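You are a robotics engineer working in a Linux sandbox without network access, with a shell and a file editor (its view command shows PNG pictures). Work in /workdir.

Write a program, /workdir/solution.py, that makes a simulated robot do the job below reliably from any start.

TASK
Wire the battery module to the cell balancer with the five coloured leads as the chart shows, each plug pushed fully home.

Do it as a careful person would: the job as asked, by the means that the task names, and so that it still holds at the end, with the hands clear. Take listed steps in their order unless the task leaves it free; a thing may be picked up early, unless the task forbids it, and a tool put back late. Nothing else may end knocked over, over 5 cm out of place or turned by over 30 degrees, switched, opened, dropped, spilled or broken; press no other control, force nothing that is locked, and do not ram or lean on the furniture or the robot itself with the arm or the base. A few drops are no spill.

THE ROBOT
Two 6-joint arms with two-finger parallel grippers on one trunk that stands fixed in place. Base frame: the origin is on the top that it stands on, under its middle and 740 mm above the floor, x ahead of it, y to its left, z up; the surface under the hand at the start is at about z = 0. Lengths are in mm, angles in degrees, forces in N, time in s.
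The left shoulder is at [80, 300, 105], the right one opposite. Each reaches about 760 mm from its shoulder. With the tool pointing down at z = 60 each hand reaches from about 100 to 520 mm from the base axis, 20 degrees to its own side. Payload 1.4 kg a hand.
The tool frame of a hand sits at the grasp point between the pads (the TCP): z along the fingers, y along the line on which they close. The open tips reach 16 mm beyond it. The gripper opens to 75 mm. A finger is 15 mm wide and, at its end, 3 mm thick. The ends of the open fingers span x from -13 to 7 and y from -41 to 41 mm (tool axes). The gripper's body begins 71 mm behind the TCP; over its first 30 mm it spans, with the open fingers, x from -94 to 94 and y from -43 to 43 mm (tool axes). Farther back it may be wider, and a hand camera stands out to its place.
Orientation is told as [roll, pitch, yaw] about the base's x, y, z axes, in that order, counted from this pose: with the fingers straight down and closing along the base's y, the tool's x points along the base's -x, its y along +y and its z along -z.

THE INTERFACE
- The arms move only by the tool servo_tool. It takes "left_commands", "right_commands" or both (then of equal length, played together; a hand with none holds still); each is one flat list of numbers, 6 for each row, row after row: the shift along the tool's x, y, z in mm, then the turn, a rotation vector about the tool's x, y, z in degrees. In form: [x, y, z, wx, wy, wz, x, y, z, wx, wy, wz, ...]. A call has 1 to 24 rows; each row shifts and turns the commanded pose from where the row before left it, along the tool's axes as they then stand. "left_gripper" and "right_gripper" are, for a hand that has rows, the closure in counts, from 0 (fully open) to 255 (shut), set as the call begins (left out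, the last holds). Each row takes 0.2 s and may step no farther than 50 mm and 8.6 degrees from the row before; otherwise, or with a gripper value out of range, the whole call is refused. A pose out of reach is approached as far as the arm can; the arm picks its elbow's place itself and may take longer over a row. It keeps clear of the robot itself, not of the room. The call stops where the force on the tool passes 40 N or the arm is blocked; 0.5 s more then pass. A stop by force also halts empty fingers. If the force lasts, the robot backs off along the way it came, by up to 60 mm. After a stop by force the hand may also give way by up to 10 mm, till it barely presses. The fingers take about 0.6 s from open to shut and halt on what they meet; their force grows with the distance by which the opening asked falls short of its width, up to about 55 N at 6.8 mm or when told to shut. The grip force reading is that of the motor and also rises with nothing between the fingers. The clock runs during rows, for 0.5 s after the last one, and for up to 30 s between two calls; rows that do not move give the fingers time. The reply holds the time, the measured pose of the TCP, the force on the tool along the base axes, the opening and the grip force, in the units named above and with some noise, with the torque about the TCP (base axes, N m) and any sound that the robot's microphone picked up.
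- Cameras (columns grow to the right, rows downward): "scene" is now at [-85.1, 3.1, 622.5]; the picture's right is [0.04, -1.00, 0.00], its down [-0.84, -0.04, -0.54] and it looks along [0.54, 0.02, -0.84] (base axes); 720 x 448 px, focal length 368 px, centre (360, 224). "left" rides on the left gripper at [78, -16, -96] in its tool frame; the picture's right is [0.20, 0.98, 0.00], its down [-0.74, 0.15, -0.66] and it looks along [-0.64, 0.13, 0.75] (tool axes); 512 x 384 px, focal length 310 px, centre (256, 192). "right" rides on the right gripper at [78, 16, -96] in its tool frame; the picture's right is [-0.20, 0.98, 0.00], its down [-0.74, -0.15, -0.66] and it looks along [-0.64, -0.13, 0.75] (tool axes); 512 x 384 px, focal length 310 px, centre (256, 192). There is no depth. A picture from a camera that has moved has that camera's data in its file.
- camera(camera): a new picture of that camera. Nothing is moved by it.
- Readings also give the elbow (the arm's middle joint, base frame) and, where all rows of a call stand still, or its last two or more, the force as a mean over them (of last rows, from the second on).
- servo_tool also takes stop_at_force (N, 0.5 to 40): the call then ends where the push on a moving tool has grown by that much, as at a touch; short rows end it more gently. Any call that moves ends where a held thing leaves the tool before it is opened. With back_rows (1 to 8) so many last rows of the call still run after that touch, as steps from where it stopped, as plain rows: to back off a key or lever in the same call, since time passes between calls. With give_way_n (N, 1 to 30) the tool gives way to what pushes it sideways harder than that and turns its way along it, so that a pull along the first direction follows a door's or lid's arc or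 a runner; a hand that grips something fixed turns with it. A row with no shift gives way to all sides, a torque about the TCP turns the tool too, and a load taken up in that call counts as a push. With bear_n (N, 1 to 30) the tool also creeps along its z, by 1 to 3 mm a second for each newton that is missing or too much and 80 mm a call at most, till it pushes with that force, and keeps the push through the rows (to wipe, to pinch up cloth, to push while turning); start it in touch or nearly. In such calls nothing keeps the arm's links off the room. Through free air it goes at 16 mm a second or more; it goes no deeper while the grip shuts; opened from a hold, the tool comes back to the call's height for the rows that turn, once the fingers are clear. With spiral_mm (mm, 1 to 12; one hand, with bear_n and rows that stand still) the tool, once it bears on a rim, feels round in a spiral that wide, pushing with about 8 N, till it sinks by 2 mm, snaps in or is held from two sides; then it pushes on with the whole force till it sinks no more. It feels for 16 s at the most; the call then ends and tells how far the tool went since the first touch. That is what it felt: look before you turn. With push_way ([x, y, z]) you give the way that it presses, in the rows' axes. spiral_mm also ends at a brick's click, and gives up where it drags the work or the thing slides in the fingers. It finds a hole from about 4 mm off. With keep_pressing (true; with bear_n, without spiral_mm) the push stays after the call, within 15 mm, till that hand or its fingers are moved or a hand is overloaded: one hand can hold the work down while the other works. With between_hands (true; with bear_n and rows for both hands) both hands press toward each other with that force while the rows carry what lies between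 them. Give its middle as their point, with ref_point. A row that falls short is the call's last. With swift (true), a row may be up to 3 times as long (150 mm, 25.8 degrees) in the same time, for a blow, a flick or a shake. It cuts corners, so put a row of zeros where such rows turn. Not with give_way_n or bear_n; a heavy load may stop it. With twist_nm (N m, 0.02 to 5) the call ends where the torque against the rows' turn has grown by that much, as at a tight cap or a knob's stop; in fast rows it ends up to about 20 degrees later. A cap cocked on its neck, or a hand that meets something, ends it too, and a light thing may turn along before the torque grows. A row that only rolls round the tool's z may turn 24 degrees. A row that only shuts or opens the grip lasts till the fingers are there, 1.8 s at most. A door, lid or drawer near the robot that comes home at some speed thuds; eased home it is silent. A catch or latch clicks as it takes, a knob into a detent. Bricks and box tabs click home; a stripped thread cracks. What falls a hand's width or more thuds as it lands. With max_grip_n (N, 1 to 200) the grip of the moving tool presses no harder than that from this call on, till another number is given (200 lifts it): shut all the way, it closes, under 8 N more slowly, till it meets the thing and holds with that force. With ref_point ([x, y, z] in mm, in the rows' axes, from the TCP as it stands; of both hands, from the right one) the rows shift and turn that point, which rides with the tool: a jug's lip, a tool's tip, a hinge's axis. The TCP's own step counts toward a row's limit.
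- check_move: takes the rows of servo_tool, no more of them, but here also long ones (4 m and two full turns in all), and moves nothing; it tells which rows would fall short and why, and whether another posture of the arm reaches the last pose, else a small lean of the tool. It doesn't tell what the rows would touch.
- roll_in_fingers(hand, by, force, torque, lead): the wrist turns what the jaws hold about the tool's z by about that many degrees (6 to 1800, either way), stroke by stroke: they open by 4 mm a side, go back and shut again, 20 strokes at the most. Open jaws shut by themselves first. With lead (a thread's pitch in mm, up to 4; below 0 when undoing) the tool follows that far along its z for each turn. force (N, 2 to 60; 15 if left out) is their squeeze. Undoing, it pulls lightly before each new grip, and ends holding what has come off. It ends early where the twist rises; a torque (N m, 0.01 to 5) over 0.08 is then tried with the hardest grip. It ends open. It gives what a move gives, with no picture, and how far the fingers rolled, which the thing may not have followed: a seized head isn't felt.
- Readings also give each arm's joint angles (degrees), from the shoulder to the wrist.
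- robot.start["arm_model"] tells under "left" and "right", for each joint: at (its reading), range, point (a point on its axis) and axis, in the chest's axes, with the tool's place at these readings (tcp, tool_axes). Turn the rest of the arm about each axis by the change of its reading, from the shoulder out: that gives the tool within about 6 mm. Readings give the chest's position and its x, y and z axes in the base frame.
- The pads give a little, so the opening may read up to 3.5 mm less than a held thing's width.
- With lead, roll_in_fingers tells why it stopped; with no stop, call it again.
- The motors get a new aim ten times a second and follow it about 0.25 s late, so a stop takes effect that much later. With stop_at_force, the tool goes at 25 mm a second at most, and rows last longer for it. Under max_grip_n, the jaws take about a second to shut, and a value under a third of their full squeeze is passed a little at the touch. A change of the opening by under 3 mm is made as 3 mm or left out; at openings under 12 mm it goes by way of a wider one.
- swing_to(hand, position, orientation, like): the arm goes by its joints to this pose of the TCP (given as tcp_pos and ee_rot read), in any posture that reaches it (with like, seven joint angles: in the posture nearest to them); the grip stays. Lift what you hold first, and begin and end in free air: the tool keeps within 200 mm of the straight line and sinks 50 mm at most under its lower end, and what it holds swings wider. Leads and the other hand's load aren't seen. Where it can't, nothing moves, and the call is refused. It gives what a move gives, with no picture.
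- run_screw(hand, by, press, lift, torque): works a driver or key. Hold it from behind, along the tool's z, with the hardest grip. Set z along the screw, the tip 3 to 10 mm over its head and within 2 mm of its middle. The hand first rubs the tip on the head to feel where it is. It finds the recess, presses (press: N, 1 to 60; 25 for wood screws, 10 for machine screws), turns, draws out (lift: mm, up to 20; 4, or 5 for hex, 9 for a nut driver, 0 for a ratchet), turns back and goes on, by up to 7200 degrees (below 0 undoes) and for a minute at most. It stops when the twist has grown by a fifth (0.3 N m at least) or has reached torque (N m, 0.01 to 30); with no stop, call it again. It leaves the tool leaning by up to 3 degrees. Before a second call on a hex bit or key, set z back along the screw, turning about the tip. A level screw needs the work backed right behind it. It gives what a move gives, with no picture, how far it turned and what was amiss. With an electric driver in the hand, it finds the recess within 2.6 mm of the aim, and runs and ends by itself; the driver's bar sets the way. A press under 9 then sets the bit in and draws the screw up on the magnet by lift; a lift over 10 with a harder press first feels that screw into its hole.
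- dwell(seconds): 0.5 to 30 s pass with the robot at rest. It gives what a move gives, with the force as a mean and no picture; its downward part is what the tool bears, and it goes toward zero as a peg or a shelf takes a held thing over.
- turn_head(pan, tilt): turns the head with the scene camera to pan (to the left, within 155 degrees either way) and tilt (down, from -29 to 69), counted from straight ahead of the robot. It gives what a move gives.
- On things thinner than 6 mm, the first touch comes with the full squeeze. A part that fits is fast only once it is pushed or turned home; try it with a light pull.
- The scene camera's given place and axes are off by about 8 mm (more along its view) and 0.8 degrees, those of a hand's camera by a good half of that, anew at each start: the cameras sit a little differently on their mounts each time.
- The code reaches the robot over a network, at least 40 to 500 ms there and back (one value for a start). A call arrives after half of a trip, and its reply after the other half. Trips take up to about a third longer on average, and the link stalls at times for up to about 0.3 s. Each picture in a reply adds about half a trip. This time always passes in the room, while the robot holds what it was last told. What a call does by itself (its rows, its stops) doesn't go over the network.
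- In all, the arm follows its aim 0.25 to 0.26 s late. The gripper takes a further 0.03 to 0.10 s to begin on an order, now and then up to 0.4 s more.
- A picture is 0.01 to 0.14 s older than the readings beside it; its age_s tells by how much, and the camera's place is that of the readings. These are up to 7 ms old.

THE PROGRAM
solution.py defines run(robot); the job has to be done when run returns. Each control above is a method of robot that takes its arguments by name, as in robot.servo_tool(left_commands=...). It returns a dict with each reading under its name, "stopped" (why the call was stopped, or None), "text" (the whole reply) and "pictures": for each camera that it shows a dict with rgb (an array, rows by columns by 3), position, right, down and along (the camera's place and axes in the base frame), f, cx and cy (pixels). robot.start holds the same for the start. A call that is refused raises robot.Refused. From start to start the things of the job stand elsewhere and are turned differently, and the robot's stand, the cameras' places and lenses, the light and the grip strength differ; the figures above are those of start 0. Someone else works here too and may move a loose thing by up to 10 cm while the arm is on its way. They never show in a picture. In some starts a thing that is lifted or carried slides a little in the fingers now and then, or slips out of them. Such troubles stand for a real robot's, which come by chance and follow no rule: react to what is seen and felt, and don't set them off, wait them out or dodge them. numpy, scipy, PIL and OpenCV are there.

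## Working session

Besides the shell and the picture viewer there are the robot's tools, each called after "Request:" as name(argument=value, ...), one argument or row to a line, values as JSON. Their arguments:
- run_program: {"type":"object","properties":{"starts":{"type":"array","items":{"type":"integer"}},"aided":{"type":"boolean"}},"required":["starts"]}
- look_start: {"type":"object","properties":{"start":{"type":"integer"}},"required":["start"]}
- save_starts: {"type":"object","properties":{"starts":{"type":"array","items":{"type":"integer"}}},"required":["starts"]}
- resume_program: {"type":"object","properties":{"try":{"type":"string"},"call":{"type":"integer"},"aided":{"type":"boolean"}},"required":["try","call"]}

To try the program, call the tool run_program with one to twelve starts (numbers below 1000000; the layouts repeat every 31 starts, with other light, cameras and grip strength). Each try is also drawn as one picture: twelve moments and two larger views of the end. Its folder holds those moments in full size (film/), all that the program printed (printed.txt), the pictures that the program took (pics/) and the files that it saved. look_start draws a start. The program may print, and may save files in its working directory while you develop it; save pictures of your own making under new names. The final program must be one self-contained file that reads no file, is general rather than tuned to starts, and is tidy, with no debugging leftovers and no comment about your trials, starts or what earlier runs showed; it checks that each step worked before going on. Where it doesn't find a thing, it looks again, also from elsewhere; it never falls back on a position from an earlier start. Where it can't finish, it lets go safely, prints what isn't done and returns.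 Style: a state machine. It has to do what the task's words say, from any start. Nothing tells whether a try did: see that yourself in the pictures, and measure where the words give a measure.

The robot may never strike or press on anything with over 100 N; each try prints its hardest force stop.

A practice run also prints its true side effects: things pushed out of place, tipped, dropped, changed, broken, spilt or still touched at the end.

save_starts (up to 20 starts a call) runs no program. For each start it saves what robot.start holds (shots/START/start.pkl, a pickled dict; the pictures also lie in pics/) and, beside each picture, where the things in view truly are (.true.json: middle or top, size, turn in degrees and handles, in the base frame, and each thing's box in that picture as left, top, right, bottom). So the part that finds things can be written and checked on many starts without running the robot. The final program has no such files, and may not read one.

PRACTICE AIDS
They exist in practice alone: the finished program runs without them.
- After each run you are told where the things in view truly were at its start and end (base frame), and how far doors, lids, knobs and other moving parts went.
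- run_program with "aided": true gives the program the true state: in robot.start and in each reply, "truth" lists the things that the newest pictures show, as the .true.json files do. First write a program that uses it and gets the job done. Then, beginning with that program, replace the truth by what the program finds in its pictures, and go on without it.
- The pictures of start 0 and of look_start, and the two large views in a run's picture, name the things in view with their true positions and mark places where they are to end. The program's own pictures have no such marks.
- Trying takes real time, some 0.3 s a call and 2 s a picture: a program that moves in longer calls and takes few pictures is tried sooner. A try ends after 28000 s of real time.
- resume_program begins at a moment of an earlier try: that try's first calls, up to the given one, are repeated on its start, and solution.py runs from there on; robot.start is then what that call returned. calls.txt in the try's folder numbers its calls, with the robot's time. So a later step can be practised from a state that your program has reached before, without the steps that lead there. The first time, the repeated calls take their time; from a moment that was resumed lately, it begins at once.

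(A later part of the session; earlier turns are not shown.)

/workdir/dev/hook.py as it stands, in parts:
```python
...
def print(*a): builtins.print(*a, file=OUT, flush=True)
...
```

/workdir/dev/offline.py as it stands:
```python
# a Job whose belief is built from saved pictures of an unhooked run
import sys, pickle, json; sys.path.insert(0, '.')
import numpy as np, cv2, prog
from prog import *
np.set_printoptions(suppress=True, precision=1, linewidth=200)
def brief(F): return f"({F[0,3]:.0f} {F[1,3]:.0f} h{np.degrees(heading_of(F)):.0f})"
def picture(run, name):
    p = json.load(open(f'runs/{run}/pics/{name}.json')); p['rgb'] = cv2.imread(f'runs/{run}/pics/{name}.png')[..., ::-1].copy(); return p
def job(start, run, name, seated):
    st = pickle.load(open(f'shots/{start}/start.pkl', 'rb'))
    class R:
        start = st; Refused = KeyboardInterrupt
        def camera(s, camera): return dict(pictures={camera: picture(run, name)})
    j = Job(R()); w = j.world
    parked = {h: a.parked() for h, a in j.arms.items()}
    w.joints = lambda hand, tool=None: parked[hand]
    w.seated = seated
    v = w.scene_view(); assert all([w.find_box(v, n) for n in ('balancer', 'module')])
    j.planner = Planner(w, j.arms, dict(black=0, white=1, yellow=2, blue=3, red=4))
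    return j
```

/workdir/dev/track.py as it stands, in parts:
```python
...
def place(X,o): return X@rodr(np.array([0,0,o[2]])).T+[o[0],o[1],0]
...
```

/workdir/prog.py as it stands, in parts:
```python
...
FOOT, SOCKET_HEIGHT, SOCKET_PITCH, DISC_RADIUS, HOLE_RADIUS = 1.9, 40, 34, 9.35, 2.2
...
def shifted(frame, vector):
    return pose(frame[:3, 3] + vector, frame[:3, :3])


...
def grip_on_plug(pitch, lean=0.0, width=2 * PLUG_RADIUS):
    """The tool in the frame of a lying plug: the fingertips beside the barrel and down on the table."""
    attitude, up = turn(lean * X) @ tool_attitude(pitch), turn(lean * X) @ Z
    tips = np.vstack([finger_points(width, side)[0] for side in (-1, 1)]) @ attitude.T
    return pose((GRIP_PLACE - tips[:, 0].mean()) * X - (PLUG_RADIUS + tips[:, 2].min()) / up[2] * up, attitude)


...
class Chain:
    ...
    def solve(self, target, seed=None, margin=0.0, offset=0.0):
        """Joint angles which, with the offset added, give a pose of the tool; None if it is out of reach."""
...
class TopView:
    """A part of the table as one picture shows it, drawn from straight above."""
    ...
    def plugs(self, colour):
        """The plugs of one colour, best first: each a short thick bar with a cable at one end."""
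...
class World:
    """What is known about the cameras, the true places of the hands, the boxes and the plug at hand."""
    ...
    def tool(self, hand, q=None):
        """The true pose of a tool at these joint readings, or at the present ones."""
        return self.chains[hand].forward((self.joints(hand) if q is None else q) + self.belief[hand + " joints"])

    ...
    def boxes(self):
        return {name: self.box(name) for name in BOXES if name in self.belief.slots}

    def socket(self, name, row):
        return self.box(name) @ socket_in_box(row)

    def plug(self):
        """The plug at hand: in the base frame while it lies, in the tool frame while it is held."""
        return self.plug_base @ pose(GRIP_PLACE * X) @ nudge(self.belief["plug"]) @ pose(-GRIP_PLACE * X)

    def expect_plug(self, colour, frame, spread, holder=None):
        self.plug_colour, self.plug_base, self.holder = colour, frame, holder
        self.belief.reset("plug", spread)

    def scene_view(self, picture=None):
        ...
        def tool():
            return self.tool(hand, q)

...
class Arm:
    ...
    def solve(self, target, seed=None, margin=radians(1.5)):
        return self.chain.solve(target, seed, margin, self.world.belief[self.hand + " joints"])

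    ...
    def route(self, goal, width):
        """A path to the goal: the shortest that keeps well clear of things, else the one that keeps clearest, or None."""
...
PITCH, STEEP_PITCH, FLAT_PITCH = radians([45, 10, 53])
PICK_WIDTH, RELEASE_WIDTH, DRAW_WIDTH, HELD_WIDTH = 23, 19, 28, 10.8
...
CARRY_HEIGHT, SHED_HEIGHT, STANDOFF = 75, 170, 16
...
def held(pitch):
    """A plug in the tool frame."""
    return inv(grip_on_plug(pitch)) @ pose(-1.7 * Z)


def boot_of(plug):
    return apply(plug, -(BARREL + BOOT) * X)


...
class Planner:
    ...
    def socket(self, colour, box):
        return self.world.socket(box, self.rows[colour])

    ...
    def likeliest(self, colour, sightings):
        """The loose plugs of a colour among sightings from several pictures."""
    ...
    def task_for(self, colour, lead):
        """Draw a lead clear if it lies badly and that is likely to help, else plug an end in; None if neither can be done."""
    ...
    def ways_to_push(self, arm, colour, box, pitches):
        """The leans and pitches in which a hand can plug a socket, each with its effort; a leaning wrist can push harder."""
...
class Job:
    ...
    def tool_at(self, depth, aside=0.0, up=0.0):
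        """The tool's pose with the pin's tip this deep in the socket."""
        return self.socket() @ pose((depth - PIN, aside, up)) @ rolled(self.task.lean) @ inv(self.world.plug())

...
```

```bash
cd /workdir && cat > tmp/w5.py <<'E'
import sys; sys.path.insert(0,'dev')
from offline import *
j = job(1042,'041_start1042','177_scene',dict(module=set(),balancer={0})); w=j.world; P=j.planner
w.belief.mean[w.belief.slots['module']]=(454.2,67.8,radians(13)); w.belief.mean[w.belief.slots['balancer']]=(419.5,-138,0)
v=w.scene_view(); P.top=TopView(v,w.boxes(),(60,-560),(700,560))
lead=P.likeliest('black',P.top.plugs('black')); print([brief(p.place) for p in lead])
for hand,arm in j.arms.items():
    print(hand,[(round(e),round(np.degrees(l))) for e,l,_ in P.ways_to_push(arm,'black','module',(PITCH,))])
t=P.task_for('black',lead); print(t.hand,np.degrees(t.lean),t.cost); j.task=t
anchor=boot_of(P.socket('black','balancer'))
for hand,arm in j.arms.items():
  for e,lean,_ in sorted(P.ways_to_push(arm,'black','module',(PITCH,)))[:3]:
    j.task=t._replace(hand=hand,lean=lean)
    w.expect_plug('black',held(PITCH),World.HELD,hand)
    q0=arm.solve(shifted(lead[0].place@grip_on_plug(PITCH),(-12,0,69)))
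    w.joints=lambda h,tool=None:q0
    goal=arm.solve(j.tool_at(-STANDOFF-4,0,CARRY_HEIGHT-SOCKET_HEIGHT))
    path=arm.route(goal,HELD_WIDTH)
    B=np.array([boot_of(arm.tool(q)@w.plug()) for q in path])
    print(hand,round(np.degrees(lean)),len(path),'max span',norm(B-anchor,axis=1).max().round(),'end',norm(B[-1]-anchor).round(),'q0',np.degrees(q0).round(),'goal',np.degrees(goal).round())
    print('   ',B[::max(1,len(B)//8)].round().tolist())
E
python3 tmp/w5.py
```

```text
['(350 46 h0)']
left [(0, 0), (10, 15), (25, -15), (21, 30), (21, -30), (29, -42)]
right [(35, 0), (45, 15), (20, -15), (25, 30)]
left 0.0 -9.0028582202698
left 0 5 max span 191.0 end 191.0 q0 [ 57.   1. 119.  31. 126.  47.] goal [ 41.   2. 119.  29. 125.  44.]
    [[308.0, 53.0, 73.0], [324.0, 71.0, 74.0], [343.0, 92.0, 74.0], [359.0, 110.0, 75.0], [366.0, 117.0, 75.0]]
left 15 5 max span 191.0 end 191.0 q0 [ 57.   1. 119.  31. 126.  47.] goal [ 45.  12. 107.  43. 134.  44.]
    [[308.0, 53.0, 73.0], [324.0, 71.0, 74.0], [343.0, 92.0, 74.0], [359.0, 110.0, 75.0], [366.0, 117.0, 75.0]]
left -30 8 max span 191.0 end 191.0 q0 [ 57.   1. 119.  31. 126.  47.] goal [ 30. -13. 141.   1. 103.  49.]
    [[304.0, 49.0, 73.0], [311.0, 57.0, 74.0], [321.0, 68.0, 74.0], [333.0, 81.0, 74.0], [345.0, 94.0, 74.0], [355.0, 106.0, 75.0], [363.0, 114.0, 75.0], [366.0, 117.0, 75.0]]
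right -15 9 max span 191.0 end 191.0 q0 [ 64.  20.  96.  41. 130.  56.] goal [ 63.  46.  55.  54. 131.  34.]
    [[303.0, 48.0, 73.0], [309.0, 55.0, 73.0], [318.0, 64.0, 74.0], [328.0, 76.0, 74.0], [339.0, 87.0, 74.0], [349.0, 99.0, 74.0], [358.0, 108.0, 75.0], [364.0, 115.0, 75.0], [366.0, 117.0, 75.0]]
right 30 8 max span 191.0 end 191.0 q0 [ 64.  20.  96.  41. 130.  56.] goal [ 52.  21. 104.   3. 100.  47.]
    [[304.0, 49.0, 73.0], [311.0, 57.0, 74.0], [321.0, 69.0, 74.0], [333.0, 82.0, 75.0], [345.0, 95.0, 75.0], [356.0, 106.0, 75.0], [363.0, 114.0, 75.0], [366.0, 117.0, 75.0]]
right 0 5 max span 191.0 end 191.0 q0 [ 64.  20.  96.  41. 130.  56.] goal [ 60.  35.  75.  36. 121.  37.]
    [[308.0, 53.0, 74.0], [324.0, 71.0, 74.0], [343.0, 92.0, 75.0], [359.0, 110.0, 75.0], [366.0, 117.0, 75.0]]
```

```bash
cd /workdir && md5sum solution.py && wc -l solution.py && python3 -m py_compile solution.py && echo compiled && grep -n -i -E "open\(|pickle|truth|\.json|imwrite|\.save\(|np\.load" solution.py; grep -n "^import\|^from" solution.py; ls; ls -d */ | head -50
```

```text
40a70098d568d2bab303c458a6ca99c3  solution.py
1935 solution.py
compiled
13:import contextlib
14:import copy
15:import functools
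16:import itertools
17:from collections import namedtuple
19:import cv2
20:import numpy as np
21:from numpy import radians
22:from numpy.linalg import inv, norm
23:from scipy.linalg import null_space
24:from scipy.optimize import nnls
25:from scipy.sparse.csgraph import dijkstra
26:from scipy.spatial.distance import cdist
27:from scipy.spatial.transform import Rotation
__pycache__
dev
pics
prog.py
runs
shots
solution.py
src
start0
tmp
tools_m.py
__pycache__/
dev/
pics/
runs/
shots/
src/
start0/
tmp/
```

```bash
cd /workdir && ls runs | tail -20 && for d in runs/040_* runs/041_*; do [ -d "$d" ] || continue; echo "=== $d"; ls "$d" | tr '\n' ' '; echo; cat "$d/printed.txt" 2>/dev/null | cut -c1-170 | tail -25; done
```

```text
038_start1028
038_start1029
038_start1030
038_start1031
040_start1031
040_start1032
040_start1033
040_start1034
040_start1035
040_start1036
040_start1037
040_start1038
041_start1039
041_start1042
041_start1045
041_start1047
041_start1048
041_start1052
041_start1054
041_start1056
=== runs/040_start1031
calls.txt film film.png pics printed.txt solution.py 
All ten plugs are home.
=== runs/040_start1032
calls.txt film film.png pics printed.txt solution.py 
All ten plugs are home.
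=== runs/040_start1033
calls.txt film film.png pics printed.txt solution.py 
The white plug hasn't snapped into the module yet.
All ten plugs are home.
=== runs/040_start1034
calls.txt film film.png pics printed.txt solution.py 
All ten plugs are home.
=== runs/040_start1035
calls.txt film film.png pics printed.txt solution.py 
All ten plugs are home.
=== runs/040_start1036
calls.txt film film.png pics printed.txt solution.py 
draw_clear: a pose is out of reach
All ten plugs are home.
=== runs/040_start1037
calls.txt film film.png pics printed.txt solution.py 
All ten plugs are home.
=== runs/040_start1038
calls.txt film film.png pics printed.txt solution.py 
All ten plugs are home.
=== runs/041_start1039
calls.txt film film.png pics printed.txt solution.py 
let_go: a pose is out of reach
All ten plugs are home.
=== runs/041_start1042
calls.txt film film.png pics printed.txt solution.py 
enter: the plug has slipped in the fingers
carry: the lead is caught
carry: the lead is caught
carry: the lead is caught
carry: the lead is caught
carry: the lead is caught
carry: the lead is caught
draw_clear: the lead is caught
carry: the lead is caught
carry: the socket isn't where it was seen
The white plug hasn't snapped into the module yet.
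regrip: the plug can't be made out in its socket
regrip: the plug can't be made out in its socket
carry: the plug has slipped in the fingers
All ten plugs are home.
=== runs/041_start1045
calls.txt film film.png pics printed.txt solution.py 
The white plug hasn't snapped into the balancer yet.
All ten plugs are home.
=== runs/041_start1047
calls.txt film film.png pics printed.txt solution.py 
All ten plugs are home.
=== runs/041_start1048
calls.txt film film.png pics printed.txt solution.py 
The white plug hasn't snapped into the balancer yet.
draw_clear: the lead is caught
draw_clear: the lead is caught
All ten plugs are home.
=== runs/041_start1052
calls.txt film film.png pics printed.txt solution.py 
The white plug hasn't snapped into the balancer yet.
lift: the hand is held back
enter: the plug has slipped in the fingers
All ten plugs are home.
=== runs/041_start1054
calls.txt film film.png pics printed.txt solution.py 
All ten plugs are home.
=== runs/041_start1056
calls.txt film film.png pics printed.txt solution.py 
All ten plugs are home.
```

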